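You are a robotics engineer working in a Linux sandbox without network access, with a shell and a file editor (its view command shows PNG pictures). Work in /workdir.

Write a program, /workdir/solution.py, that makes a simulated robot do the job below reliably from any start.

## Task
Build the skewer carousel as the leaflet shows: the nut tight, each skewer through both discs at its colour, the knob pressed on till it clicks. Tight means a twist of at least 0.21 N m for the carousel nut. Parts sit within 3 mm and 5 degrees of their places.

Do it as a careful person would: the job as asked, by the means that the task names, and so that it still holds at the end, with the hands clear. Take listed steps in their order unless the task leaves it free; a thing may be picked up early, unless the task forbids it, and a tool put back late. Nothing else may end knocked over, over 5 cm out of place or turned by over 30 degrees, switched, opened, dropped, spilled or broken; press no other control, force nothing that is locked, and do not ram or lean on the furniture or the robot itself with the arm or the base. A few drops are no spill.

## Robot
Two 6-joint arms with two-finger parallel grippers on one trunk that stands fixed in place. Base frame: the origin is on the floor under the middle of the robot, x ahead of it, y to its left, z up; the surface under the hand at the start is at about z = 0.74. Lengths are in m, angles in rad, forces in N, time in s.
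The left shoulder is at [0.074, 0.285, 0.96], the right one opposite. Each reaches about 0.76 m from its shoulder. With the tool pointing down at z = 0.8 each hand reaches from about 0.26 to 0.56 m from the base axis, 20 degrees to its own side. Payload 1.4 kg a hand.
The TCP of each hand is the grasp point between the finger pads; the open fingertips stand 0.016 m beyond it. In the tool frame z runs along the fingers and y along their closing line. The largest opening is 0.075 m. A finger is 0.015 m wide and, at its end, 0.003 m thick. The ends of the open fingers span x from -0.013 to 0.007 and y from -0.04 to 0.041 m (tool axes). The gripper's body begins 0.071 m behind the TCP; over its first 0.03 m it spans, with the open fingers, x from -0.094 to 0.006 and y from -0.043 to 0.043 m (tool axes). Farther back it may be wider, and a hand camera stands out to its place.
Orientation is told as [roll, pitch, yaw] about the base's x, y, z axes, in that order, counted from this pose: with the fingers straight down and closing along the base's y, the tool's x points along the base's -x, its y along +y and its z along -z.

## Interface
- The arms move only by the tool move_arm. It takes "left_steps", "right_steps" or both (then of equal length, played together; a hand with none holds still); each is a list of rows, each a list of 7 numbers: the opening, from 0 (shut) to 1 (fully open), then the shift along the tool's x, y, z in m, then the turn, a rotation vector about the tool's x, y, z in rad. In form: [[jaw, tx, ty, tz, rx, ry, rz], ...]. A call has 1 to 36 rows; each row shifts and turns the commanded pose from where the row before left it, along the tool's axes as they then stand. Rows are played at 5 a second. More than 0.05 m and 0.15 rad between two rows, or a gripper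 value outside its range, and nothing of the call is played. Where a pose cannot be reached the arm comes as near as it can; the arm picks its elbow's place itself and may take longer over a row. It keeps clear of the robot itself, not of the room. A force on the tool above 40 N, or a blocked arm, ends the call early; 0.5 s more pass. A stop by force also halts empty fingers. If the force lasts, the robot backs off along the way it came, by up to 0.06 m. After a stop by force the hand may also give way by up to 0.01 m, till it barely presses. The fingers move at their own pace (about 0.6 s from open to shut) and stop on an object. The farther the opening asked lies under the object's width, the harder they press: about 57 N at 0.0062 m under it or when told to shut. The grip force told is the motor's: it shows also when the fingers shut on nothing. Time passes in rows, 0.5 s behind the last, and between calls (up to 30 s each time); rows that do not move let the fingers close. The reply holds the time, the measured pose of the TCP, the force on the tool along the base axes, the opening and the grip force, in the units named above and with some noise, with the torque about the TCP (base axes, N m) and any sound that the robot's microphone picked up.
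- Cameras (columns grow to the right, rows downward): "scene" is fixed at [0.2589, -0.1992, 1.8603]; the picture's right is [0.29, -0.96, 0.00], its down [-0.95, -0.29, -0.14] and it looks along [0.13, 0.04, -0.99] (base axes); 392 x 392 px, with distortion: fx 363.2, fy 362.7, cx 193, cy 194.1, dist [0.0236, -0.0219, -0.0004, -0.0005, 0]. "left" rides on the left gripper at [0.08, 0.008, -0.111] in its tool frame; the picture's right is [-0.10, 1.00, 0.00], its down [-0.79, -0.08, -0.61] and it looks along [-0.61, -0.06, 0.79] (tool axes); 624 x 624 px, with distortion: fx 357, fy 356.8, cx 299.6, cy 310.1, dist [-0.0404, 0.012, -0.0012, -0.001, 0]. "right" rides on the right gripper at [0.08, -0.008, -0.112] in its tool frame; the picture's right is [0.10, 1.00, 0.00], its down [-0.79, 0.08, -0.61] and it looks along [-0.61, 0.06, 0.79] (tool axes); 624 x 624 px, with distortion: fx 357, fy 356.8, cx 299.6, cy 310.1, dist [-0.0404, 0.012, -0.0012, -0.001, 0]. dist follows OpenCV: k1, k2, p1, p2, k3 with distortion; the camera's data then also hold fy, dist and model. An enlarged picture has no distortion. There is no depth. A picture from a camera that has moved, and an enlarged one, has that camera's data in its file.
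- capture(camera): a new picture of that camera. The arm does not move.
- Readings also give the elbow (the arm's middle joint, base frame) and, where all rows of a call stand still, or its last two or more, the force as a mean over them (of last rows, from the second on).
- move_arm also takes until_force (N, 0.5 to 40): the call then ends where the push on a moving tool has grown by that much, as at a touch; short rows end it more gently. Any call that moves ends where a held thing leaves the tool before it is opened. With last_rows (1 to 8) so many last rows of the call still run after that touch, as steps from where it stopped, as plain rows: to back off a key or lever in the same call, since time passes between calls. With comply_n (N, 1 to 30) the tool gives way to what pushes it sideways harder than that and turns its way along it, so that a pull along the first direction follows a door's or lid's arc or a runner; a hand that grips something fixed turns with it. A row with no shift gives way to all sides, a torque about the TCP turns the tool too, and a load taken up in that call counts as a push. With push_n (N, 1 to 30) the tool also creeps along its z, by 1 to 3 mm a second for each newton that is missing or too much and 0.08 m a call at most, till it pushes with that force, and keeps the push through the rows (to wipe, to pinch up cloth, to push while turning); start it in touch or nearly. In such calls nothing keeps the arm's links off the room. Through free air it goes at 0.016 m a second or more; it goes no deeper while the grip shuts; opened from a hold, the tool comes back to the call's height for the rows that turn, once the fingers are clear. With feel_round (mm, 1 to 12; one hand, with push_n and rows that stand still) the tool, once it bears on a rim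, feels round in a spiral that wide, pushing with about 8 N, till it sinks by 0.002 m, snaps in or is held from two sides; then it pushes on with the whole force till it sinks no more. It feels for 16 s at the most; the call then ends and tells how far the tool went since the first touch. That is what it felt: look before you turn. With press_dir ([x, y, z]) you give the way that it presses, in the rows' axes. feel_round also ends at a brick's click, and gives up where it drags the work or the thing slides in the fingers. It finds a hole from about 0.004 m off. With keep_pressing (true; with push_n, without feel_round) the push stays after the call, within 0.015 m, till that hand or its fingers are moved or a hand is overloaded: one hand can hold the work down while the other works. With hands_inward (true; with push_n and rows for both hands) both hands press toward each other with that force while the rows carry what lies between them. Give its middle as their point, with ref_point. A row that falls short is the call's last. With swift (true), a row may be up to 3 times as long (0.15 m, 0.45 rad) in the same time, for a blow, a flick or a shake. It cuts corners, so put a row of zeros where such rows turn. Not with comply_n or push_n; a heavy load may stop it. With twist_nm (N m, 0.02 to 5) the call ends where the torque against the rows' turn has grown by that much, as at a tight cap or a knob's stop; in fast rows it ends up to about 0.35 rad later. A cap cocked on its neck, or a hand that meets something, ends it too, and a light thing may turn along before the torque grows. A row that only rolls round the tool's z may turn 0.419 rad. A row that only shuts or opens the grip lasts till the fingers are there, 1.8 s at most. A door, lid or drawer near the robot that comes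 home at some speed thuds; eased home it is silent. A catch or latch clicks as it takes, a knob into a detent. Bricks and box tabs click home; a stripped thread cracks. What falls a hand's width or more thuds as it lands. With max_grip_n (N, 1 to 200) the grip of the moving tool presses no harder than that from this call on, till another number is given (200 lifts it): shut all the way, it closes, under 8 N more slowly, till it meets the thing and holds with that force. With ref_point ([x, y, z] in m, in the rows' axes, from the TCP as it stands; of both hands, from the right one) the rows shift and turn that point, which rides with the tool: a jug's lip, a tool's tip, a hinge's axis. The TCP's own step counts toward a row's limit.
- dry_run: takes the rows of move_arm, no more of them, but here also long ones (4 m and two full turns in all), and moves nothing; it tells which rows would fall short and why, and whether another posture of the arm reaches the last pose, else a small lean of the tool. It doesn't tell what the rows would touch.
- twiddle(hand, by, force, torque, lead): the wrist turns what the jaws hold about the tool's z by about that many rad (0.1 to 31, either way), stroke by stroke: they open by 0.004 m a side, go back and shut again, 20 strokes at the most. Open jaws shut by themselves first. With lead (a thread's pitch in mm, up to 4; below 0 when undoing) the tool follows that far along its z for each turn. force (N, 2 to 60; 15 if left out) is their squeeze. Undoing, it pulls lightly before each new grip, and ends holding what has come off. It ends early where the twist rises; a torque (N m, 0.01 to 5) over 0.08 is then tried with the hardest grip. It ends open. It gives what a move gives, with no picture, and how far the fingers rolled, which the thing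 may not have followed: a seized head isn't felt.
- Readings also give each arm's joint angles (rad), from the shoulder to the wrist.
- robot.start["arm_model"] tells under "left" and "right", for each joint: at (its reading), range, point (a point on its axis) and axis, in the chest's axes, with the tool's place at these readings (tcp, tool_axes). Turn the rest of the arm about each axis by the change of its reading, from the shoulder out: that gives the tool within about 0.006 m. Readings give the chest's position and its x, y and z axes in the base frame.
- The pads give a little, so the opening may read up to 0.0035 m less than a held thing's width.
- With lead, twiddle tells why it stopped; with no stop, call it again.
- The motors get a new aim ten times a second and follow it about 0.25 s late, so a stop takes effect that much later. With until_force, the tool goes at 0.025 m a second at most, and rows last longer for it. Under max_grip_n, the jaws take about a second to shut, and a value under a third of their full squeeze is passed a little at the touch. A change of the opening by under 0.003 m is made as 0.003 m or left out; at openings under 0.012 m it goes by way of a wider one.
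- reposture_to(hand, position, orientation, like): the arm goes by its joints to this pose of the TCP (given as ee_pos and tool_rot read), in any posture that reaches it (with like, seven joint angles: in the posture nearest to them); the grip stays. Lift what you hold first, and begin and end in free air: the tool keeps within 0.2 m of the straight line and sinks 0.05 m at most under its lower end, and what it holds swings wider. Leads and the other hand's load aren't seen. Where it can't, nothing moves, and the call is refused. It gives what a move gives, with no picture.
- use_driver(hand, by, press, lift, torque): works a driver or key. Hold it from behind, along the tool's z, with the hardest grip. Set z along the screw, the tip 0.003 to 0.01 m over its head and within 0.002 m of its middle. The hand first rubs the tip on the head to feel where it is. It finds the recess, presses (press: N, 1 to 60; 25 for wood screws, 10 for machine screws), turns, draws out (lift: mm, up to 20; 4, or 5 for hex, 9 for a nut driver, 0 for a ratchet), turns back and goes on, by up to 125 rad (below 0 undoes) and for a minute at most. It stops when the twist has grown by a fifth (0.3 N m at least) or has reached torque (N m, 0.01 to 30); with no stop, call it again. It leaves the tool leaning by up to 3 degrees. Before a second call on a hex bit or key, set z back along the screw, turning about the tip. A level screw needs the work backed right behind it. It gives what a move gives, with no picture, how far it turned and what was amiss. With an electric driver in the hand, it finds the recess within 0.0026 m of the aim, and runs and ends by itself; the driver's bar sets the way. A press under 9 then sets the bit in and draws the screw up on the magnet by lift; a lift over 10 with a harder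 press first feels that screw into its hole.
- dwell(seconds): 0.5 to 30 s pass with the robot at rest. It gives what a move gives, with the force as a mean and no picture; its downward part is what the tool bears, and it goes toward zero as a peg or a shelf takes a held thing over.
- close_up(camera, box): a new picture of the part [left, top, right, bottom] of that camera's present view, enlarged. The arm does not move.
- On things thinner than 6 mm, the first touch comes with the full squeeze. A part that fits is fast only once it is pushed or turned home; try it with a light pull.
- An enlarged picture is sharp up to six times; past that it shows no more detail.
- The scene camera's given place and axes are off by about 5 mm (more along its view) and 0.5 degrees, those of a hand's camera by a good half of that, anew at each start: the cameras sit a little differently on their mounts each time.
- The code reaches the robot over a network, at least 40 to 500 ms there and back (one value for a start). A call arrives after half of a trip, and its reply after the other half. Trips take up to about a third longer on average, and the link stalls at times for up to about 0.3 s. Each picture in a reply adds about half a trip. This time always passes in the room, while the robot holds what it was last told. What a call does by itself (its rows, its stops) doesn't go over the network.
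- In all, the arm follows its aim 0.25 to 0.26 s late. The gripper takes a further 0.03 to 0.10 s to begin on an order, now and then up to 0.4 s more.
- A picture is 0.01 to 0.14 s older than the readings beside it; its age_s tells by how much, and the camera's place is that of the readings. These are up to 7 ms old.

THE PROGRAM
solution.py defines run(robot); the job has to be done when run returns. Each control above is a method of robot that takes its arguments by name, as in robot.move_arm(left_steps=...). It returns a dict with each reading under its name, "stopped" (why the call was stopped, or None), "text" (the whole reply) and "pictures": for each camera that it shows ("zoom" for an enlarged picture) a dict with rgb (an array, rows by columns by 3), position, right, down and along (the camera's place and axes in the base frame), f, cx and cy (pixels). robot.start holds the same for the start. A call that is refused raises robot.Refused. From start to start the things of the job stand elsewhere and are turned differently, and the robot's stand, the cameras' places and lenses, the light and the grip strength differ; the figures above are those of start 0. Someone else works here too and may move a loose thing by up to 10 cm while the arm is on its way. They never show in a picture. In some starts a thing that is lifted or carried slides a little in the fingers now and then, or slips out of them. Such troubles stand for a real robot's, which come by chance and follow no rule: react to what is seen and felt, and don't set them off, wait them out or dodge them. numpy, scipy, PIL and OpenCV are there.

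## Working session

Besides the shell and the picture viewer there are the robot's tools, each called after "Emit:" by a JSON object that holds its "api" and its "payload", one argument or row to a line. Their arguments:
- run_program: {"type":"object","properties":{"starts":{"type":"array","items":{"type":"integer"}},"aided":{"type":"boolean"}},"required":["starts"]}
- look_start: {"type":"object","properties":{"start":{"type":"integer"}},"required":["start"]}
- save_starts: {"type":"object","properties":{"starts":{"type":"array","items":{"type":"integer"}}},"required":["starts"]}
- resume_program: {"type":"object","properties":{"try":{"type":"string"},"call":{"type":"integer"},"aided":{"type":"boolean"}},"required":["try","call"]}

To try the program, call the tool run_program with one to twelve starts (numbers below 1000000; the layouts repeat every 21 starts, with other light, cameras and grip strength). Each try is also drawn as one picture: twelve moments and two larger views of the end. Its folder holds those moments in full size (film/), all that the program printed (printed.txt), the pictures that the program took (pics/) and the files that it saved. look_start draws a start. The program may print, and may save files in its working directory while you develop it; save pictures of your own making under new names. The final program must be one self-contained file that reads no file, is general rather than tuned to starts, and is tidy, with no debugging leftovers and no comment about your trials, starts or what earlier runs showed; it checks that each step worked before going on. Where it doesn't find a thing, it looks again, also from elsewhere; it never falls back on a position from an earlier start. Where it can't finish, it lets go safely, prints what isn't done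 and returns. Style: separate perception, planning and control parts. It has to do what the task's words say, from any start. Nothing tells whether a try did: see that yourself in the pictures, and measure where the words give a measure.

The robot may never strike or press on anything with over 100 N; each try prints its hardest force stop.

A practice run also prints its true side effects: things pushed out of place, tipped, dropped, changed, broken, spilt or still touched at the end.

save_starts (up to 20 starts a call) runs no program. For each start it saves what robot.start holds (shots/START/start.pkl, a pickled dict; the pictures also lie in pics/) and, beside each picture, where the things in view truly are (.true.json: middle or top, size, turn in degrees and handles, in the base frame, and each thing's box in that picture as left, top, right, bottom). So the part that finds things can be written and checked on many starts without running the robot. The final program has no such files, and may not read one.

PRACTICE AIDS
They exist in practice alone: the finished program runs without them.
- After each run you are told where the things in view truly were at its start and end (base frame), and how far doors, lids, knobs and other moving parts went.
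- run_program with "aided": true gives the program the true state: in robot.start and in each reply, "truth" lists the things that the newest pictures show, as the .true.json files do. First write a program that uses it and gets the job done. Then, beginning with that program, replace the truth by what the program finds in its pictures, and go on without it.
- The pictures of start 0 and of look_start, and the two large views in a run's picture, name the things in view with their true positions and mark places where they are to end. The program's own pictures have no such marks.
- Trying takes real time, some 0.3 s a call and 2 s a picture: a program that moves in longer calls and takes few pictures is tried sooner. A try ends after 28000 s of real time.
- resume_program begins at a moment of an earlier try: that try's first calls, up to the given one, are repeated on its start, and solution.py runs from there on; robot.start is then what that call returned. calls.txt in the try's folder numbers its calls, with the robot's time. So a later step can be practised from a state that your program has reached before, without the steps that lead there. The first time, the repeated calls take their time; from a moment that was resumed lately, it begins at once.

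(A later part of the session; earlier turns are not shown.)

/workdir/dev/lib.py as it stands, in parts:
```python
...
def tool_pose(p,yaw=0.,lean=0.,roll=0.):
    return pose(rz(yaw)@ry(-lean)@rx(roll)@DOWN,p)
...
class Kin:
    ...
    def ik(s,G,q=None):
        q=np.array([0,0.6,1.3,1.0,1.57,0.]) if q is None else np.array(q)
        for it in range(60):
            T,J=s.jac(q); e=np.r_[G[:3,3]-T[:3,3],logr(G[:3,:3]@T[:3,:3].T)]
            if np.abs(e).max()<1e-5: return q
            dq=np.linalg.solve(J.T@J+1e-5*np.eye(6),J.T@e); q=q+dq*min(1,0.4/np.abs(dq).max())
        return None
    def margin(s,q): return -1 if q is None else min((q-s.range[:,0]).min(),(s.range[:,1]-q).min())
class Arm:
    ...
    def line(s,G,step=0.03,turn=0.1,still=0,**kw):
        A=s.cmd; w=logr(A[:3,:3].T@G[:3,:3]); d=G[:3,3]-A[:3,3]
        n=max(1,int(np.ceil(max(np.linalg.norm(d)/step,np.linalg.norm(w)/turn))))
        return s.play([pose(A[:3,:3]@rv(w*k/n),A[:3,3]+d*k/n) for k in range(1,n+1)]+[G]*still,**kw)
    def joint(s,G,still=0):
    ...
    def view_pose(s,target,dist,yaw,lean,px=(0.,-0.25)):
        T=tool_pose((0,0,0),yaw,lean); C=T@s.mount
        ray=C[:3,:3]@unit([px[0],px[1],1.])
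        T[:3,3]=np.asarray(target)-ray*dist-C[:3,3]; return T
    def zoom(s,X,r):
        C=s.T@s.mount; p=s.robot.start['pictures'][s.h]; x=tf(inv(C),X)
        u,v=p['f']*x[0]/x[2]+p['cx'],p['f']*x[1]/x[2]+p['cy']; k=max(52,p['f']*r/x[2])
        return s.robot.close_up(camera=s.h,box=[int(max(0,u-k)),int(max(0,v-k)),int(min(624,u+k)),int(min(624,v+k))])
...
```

```bash
cd /workdir; cat > dev/mont.py <<'E'
import sys,glob,cv2,numpy as np,os
def last(): return sorted(glob.glob('/workdir/runs/*'),key=os.path.getmtime)[-1]
def mont(files,out,cols=3,size=520):
    ims=[]
    for f in files:
        im=cv2.imread(f) if isinstance(f,str) else f
        im=cv2.resize(im,(size,size),interpolation=cv2.INTER_AREA)
        if isinstance(f,str): cv2.putText(im,os.path.basename(f)[:-4],(4,16),0,0.55,(255,255,0),1)
        ims.append(im)
    while len(ims)%cols: ims.append(np.zeros_like(ims[0]))
    cv2.imwrite(out,np.vstack([np.hstack(ims[i:i+cols]) for i in range(0,len(ims),cols)]))
if __name__=='__main__':
    d=sys.argv[1]; d=last() if d=='-' else glob.glob('/workdir/runs/'+d+'*')[0]
    fs=sorted(glob.glob(d+'/pics/'+sys.argv[2]+'.png'))
    if len(sys.argv)>5: fs=eval('fs['+sys.argv[5]+']')
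    print(len(fs)); mont(fs,'/workdir/pics/m.png',int(sys.argv[3]),int(sys.argv[4]))
E
python3 dev/mont.py - '*zoom' 4 480; d=$(ls -d runs/* | tail -1); ls $d/pics/*.png | xargs -n1 basename | tr '\n' ' '
```

```text
14
000_left.png 000_right.png 000_scene.png 002_left.png 003_zoom.png 006_left.png 007_zoom.png 009_left.png 010_zoom.png 013_left.png 014_zoom.png 016_left.png 017_zoom.png 020_left.png 021_zoom.png 027_right.png 028_zoom.png 030_right.png 031_zoom.png 034_right.png 035_zoom.png 037_right.png 038_zoom.png 043_right.png 044_zoom.png 048_right.png 049_zoom.png 050_zoom.png 052_right.png 053_zoom.png 
```

View /workdir/pics/m.png

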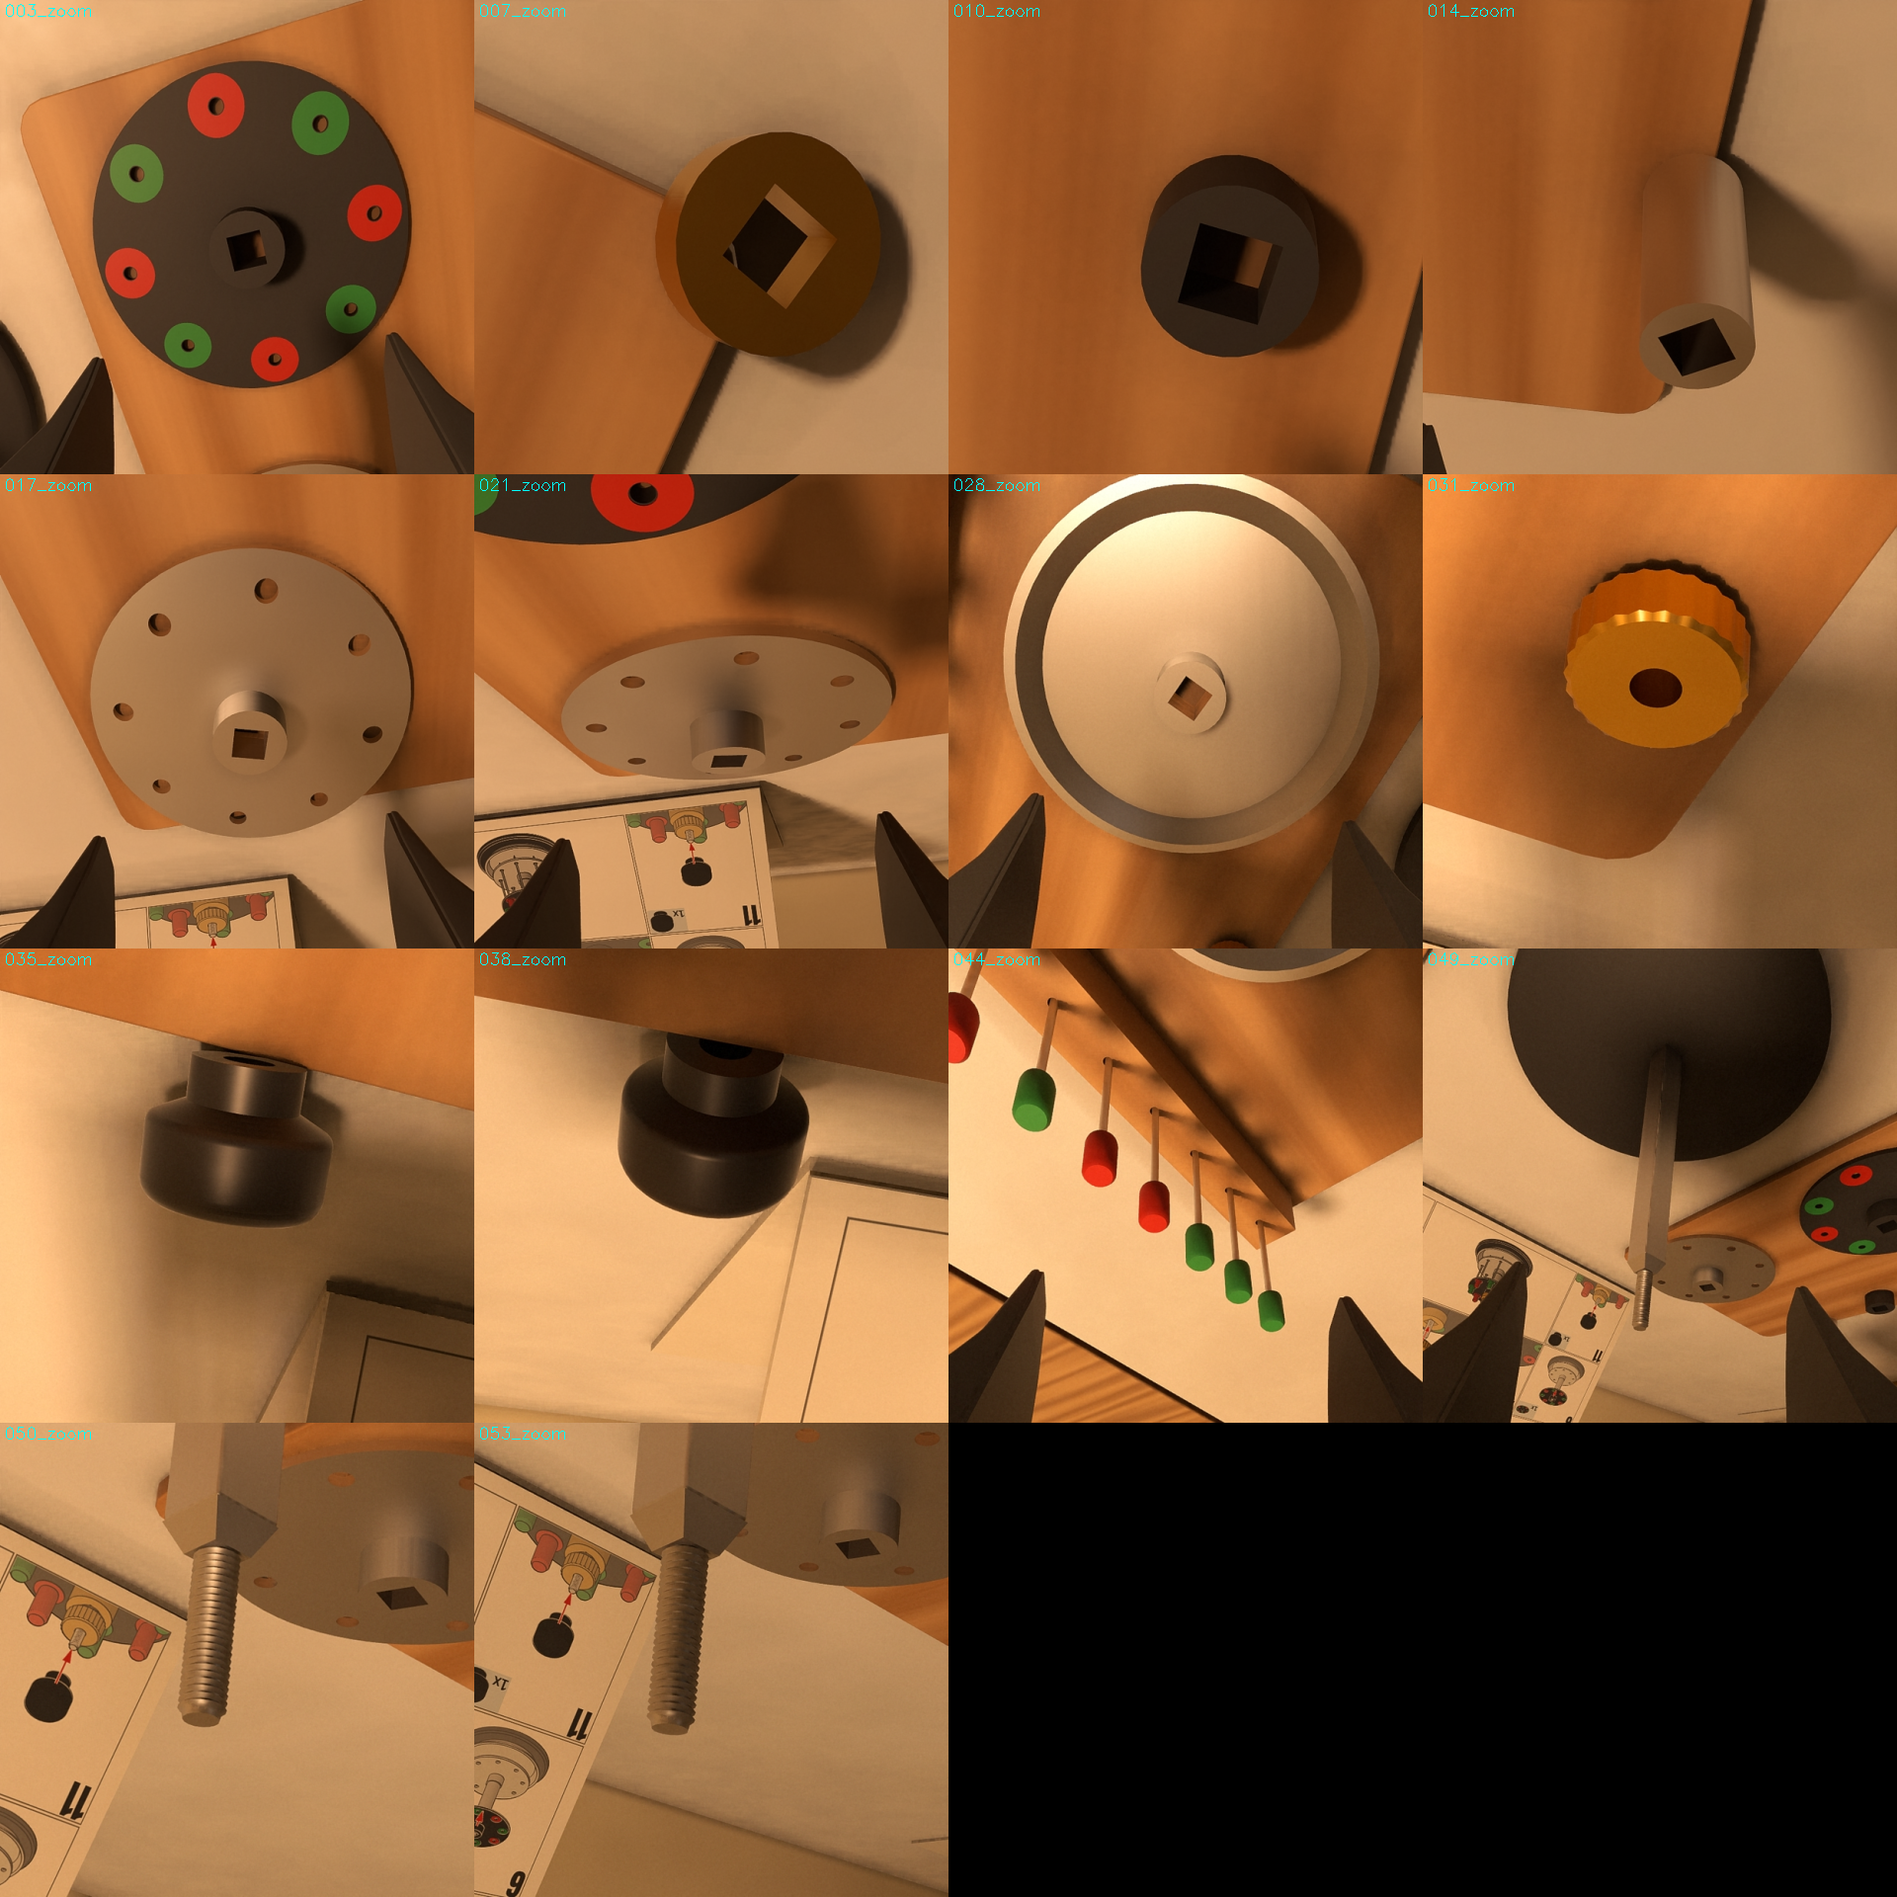

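```bash
cd /workdir; cat > solution.py <<'E'
import sys; sys.path.insert(0,'/workdir/dev')
from lib import *
def run(robot):
    L=Arm(robot,'left'); R=Arm(robot,'right')
    L.joint(tool_pose([0.35,0.33,1.0],0,0.3))
    R.joint(tool_pose([0.3,-0.35,1.0],0,0.0))
    R.joint(tool_pose([0.36,-0.15,0.97],0,0.0))
    X=np.array([0.37,-0.15,1.04])
    G=L.view_pose(X,0.40,-1.45,0.95,(0,-0.3)); print(G, L.kin.ik(G))
    L.joint(G,1); robot.capture(camera='left'); L.zoom(X,0.14)
    L.zoom([0.36,-0.15,0.98],0.04)
    R.jaw=0; R.line(R.cmd,still=3); L.zoom(X,0.14);L.zoom([0.36,-0.15,0.98],0.04)
    robot.close_up(camera='right',box=[200,200,410,410])
    R.jaw=0.45
    R.joint(tool_pose([0.36,-0.15,0.97],-1.45,0.0),3); L.zoom(X,0.14);L.zoom([0.36,-0.15,0.98],0.04)
    robot.close_up(camera='right',box=[200,200,410,410])
E
```

```text
(no output)
```

Emit:
{"api": "run_program", "payload": {
  "starts": [15]
}}

```text
start 15: the program ran to its end; ended at 20 s after 15 calls; force stops 0; side effects: none; picture: runs/006_start15/film.png
truly, at the start (base frame, m): carousel foot middle [0.423, 0.035, 0.835], turned -178.0 degrees; drip pan middle [0.41, -0.198, 0.758], turned 166.0 degrees; short spacer middle [0.451, 0.41, 0.756], turned -6.0 degrees; silver skewer disc middle [0.569, 0.256, 0.758], turned -107.0 degrees; long spacer middle [0.531, 0.442, 0.778], turned 125.0 degrees; black skewer disc middle [0.382, 0.259, 0.758], turned -89.0 degrees; brass collar middle [0.302, 0.444, 0.753], turned 167.0 degrees; red skewer middle [0.34, -0.329, 0.809], turned -90.0 degrees; green skewer middle [0.412, -0.329, 0.809], turned -90.0 degrees; red skewer middle [0.376, -0.329, 0.809], turned -90.0 degrees; green skewer middle [0.52, -0.329, 0.809], turned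 -90.0 degrees; red skewer middle [0.448, -0.329, 0.809], turned -90.0 degrees; green skewer middle [0.556, -0.329, 0.809], turned -90.0 degrees; red skewer middle [0.484, -0.329, 0.809], turned -90.0 degrees; green skewer middle [0.592, -0.329, 0.809], turned -90.0 degrees; carousel nut middle [0.558, -0.114, 0.755], turned -131.0 degrees
truly, at the end (base frame, m): carousel foot middle [0.423, 0.035, 0.835], turned -178.0 degrees; drip pan middle [0.41, -0.198, 0.758], turned 166.0 degrees; silver skewer disc middle [0.569, 0.256, 0.758], turned -107.0 degrees; long spacer middle [0.531, 0.442, 0.778], turned 125.0 degrees; black skewer disc middle [0.382, 0.259, 0.758], turned -89.0 degrees; red skewer middle [0.34, -0.329, 0.809], turned -90.0 degrees; green skewer middle [0.412, -0.329, 0.809], turned -90.0 degrees; red skewer middle [0.376, -0.329, 0.809], turned -90.0 degrees; green skewer middle [0.52, -0.329, 0.809], turned -90.0 degrees; red skewer middle [0.448, -0.329, 0.809], turned -90.0 degrees; green skewer middle [0.556, -0.329, 0.809], turned -90.0 degrees; red skewer middle [0.484, -0.329, 0.809], turned -90.0 degrees; green skewer middle [0.592, -0.329, 0.809], turned -90.0 degrees; carousel nut middle [0.558, -0.114, 0.755], turned -131.0 degrees; lifting knob middle [0.636, -0.193, 0.754], turned 83.0 degrees; skewer board middle [0.465, -0.224, 0.761], turned -90.0 degrees
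[[-0.07009442  0.99271299  0.09801882  0.34638764]
 [ 0.57744436  0.12050277 -0.80748814  0.09962302]
 [-0.8134155   0.         -0.58168309  1.14084985]
 [ 0.          0.          0.          1.        ]] [ 0.32396836  0.01662761  1.329923    1.25352067  0.74613476 -0.88439874]
```

```bash
cd /workdir; python3 dev/mont.py - '*zoom' 4 500
```

```text
8
```

View /workdir/pics/m.png

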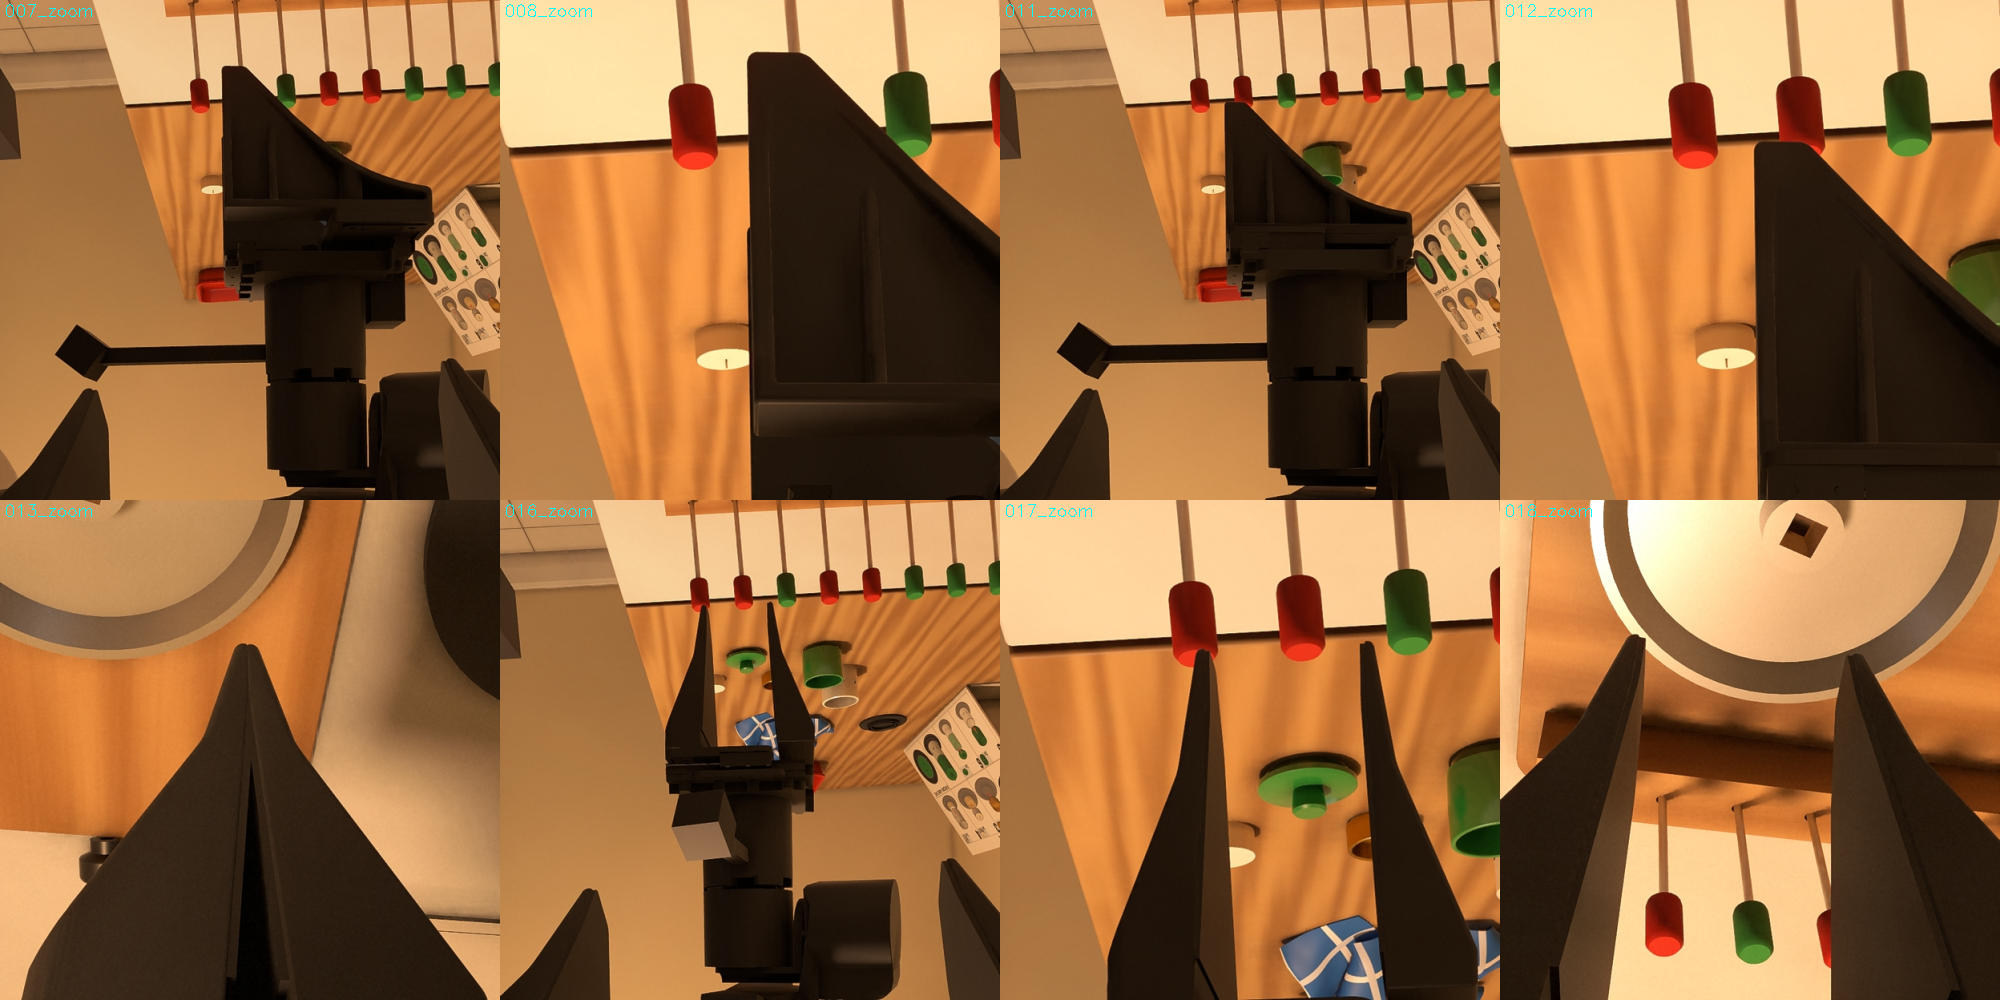

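```bash
cd /workdir; python3 - <<'E'
import pickle,json,numpy as np,collections
S=collections.defaultdict(set)
for s in range(20):
    d=pickle.load(open(f'shots/{s}/start.pkl','rb'))
    for c in ['scene','left','right']:
        p=d['pictures'][c]; S[c].add((p['f'],p['cx'],p['cy'],p['rgb'].shape))
        for t in json.load(open(f'shots/{s}/pics/000_{c}.true.json'))['things']:
            S[t['name']].add(tuple(t['size']))
            if 'knob' in t['name']: print(s,t)
for k,v in S.items(): print(k,v)
E
cat > solution.py <<'E'
import sys,json; sys.path.insert(0,'/workdir/dev')
from lib import *
def run(robot):
    L=Arm(robot,'left'); R=Arm(robot,'right')
    def visit(a,X,dist,lean,rs,px=(0,-0.2),dy=0):
        base=a.kin.pt[0]; yaw=np.arctan2(X[1]-base[1],X[0]-base[0])+dy
        G=a.view_pose(X,dist,yaw,lean,px)
        if a.kin.margin(a.kin.ik(G))<0.02: print('no',X,lean); return
        a.joint(G,1)
        for Y,r in rs:
            o=a.zoom(Y or X,r)
            for t in o['truth']:
                if 'knob' in t['name'] or 'board' in t['name'] or 'leaf' in t['name']: S[t['name']]=t
    S={}
    R.joint(tool_pose([0.3,-0.35,1.0],0,0.0))
    visit(L,[0.476,-0.012,0.83],0.30,0.75,[(None,0.13),([0.476,-0.012,0.905],0.03),([0.476,-0.012,0.745],0.11)])
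    L.joint(tool_pose([0.4,0.25,1.0],0,0.5))
    visit(L,[0.59,0.428,0.754],0.2,0.5,[(None,0.05)])
    L.joint(tool_pose([0.4,0.3,1.0],0,0.5))
    visit(R,[0.394,-0.255,0.758],0.2,0.55,[(None,0.1)])
    R.joint(tool_pose([0.4,-0.2,0.95],0.2,0.5))
    visit(R,[0.58,-0.27,0.76],0.2,0.6,[(None,0.08)])
    visit(R,[0.58,-0.27,0.76],0.2,0.2,[(None,0.08)])
    R.joint(tool_pose([0.4,-0.25,0.98],0.0,0.5))
    visit(R,[0.558,-0.39,0.82],0.2,0.8,[(None,0.07)],dy=-0.6)
    for t in S.values(): print(t)
E
```

```text
scene {(449.2, 193.0, 194.1, (392, 392, 3)), (334.0, 193.0, 194.1, (392, 392, 3)), (493.7, 193.0, 194.1, (392, 392, 3)), (363.2, 193.0, 194.1, (392, 392, 3)), (366.4, 193.0, 194.1, (392, 392, 3)), (327.5, 193.0, 194.1, (392, 392, 3)), (337.7, 193.0, 194.1, (392, 392, 3)), (323.6, 193.0, 194.1, (392, 392, 3)), (474.4, 193.0, 194.1, (392, 392, 3)), (307.3, 193.0, 194.1, (392, 392, 3)), (385.6, 193.0, 194.1, (392, 392, 3)), (336.7, 193.0, 194.1, (392, 392, 3)), (349.4, 193.0, 194.1, (392, 392, 3)), (336.2, 193.0, 194.1, (392, 392, 3)), (353.6, 193.0, 194.1, (392, 392, 3)), (345.8, 193.0, 194.1, (392, 392, 3)), (316.9, 193.0, 194.1, (392, 392, 3)), (335.6, 193.0, 194.1, (392, 392, 3)), (381.7, 193.0, 194.1, (392, 392, 3)), (415.2, 193.0, 194.1, (392, 392, 3))}
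carousel foot {(0.188, 0.188, 0.19)}
drip pan {(0.166, 0.166, 0.02)}
short spacer {(0.03, 0.03, 0.016)}
silver skewer disc {(0.14, 0.14, 0.02)}
long spacer {(0.028, 0.028, 0.06)}
black skewer disc {(0.14, 0.14, 0.02)}
brass collar {(0.036, 0.036, 0.014)}
red skewer {(0.015, 0.015, 0.122)}
green skewer {(0.015, 0.015, 0.122)}
carousel nut {(0.03, 0.03, 0.015)}
left {(357.0, 299.6, 310.1, (624, 624, 3))}
right {(357.0, 299.6, 310.1, (624, 624, 3))}
```

Emit:
{"api": "run_program", "payload": {
  "starts": [4],
  "aided": true
}}

```text
start 4: the program ran to its end; ended at 24 s after 19 calls; force stops 0; side effects: none; picture: runs/007_start4/film.png
truly, at the start (base frame, m): carousel foot middle [0.476, -0.012, 0.835], turned -86.0 degrees; drip pan middle [0.394, -0.255, 0.758], turned -85.0 degrees; short spacer middle [0.477, 0.34, 0.756], turned -90.0 degrees; silver skewer disc middle [0.544, 0.207, 0.758], turned -94.0 degrees; long spacer middle [0.59, 0.428, 0.754], turned 177.0 degrees; black skewer disc middle [0.359, 0.222, 0.758], turned 58.0 degrees; brass collar middle [0.327, 0.371, 0.755], turned 137.0 degrees; red skewer middle [0.343, -0.407, 0.809], turned -85.0 degrees; green skewer middle [0.414, -0.401, 0.809], turned -85.0 degrees; red skewer middle [0.378, -0.404, 0.809], turned -85.0 degrees; green skewer middle [0.522, -0.392, 0.809], turned -85.0 degrees; red skewer middle [0.45, -0.398, 0.809], turned -85.0 degrees; green skewer middle [0.558, -0.39, 0.809], turned -85.0 degrees; red skewer middle [0.486, -0.395, 0.809], turned -85.0 degrees; green skewer middle [0.594, -0.387, 0.809], turned -85.0 degrees; carousel nut middle [0.598, -0.181, 0.755], turned 2.0 degrees
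truly, at the end (base frame, m): carousel foot middle [0.476, -0.012, 0.835], turned -86.0 degrees; drip pan middle [0.394, -0.255, 0.758], turned -85.0 degrees; short spacer middle [0.477, 0.34, 0.756], turned -90.0 degrees; silver skewer disc middle [0.544, 0.207, 0.758], turned -94.0 degrees; long spacer middle [0.59, 0.428, 0.754], turned 177.0 degrees; black skewer disc middle [0.359, 0.222, 0.758], turned 58.0 degrees; brass collar middle [0.327, 0.371, 0.755], turned 137.0 degrees; red skewer middle [0.343, -0.407, 0.809], turned -85.0 degrees; green skewer middle [0.414, -0.401, 0.809], turned -85.0 degrees; red skewer middle [0.378, -0.404, 0.809], turned -85.0 degrees; green skewer middle [0.522, -0.392, 0.809], turned -85.0 degrees; red skewer middle [0.45, -0.398, 0.809], turned -85.0 degrees; green skewer middle [0.558, -0.39, 0.809], turned -85.0 degrees; red skewer middle [0.486, -0.395, 0.809], turned -85.0 degrees; green skewer middle [0.594, -0.387, 0.809], turned -85.0 degrees; carousel nut middle [0.598, -0.181, 0.755], turned 2.0 degrees
```

```bash
cd /workdir; python3 dev/mont.py - '*zoom' 4 500
```

```text
8
```

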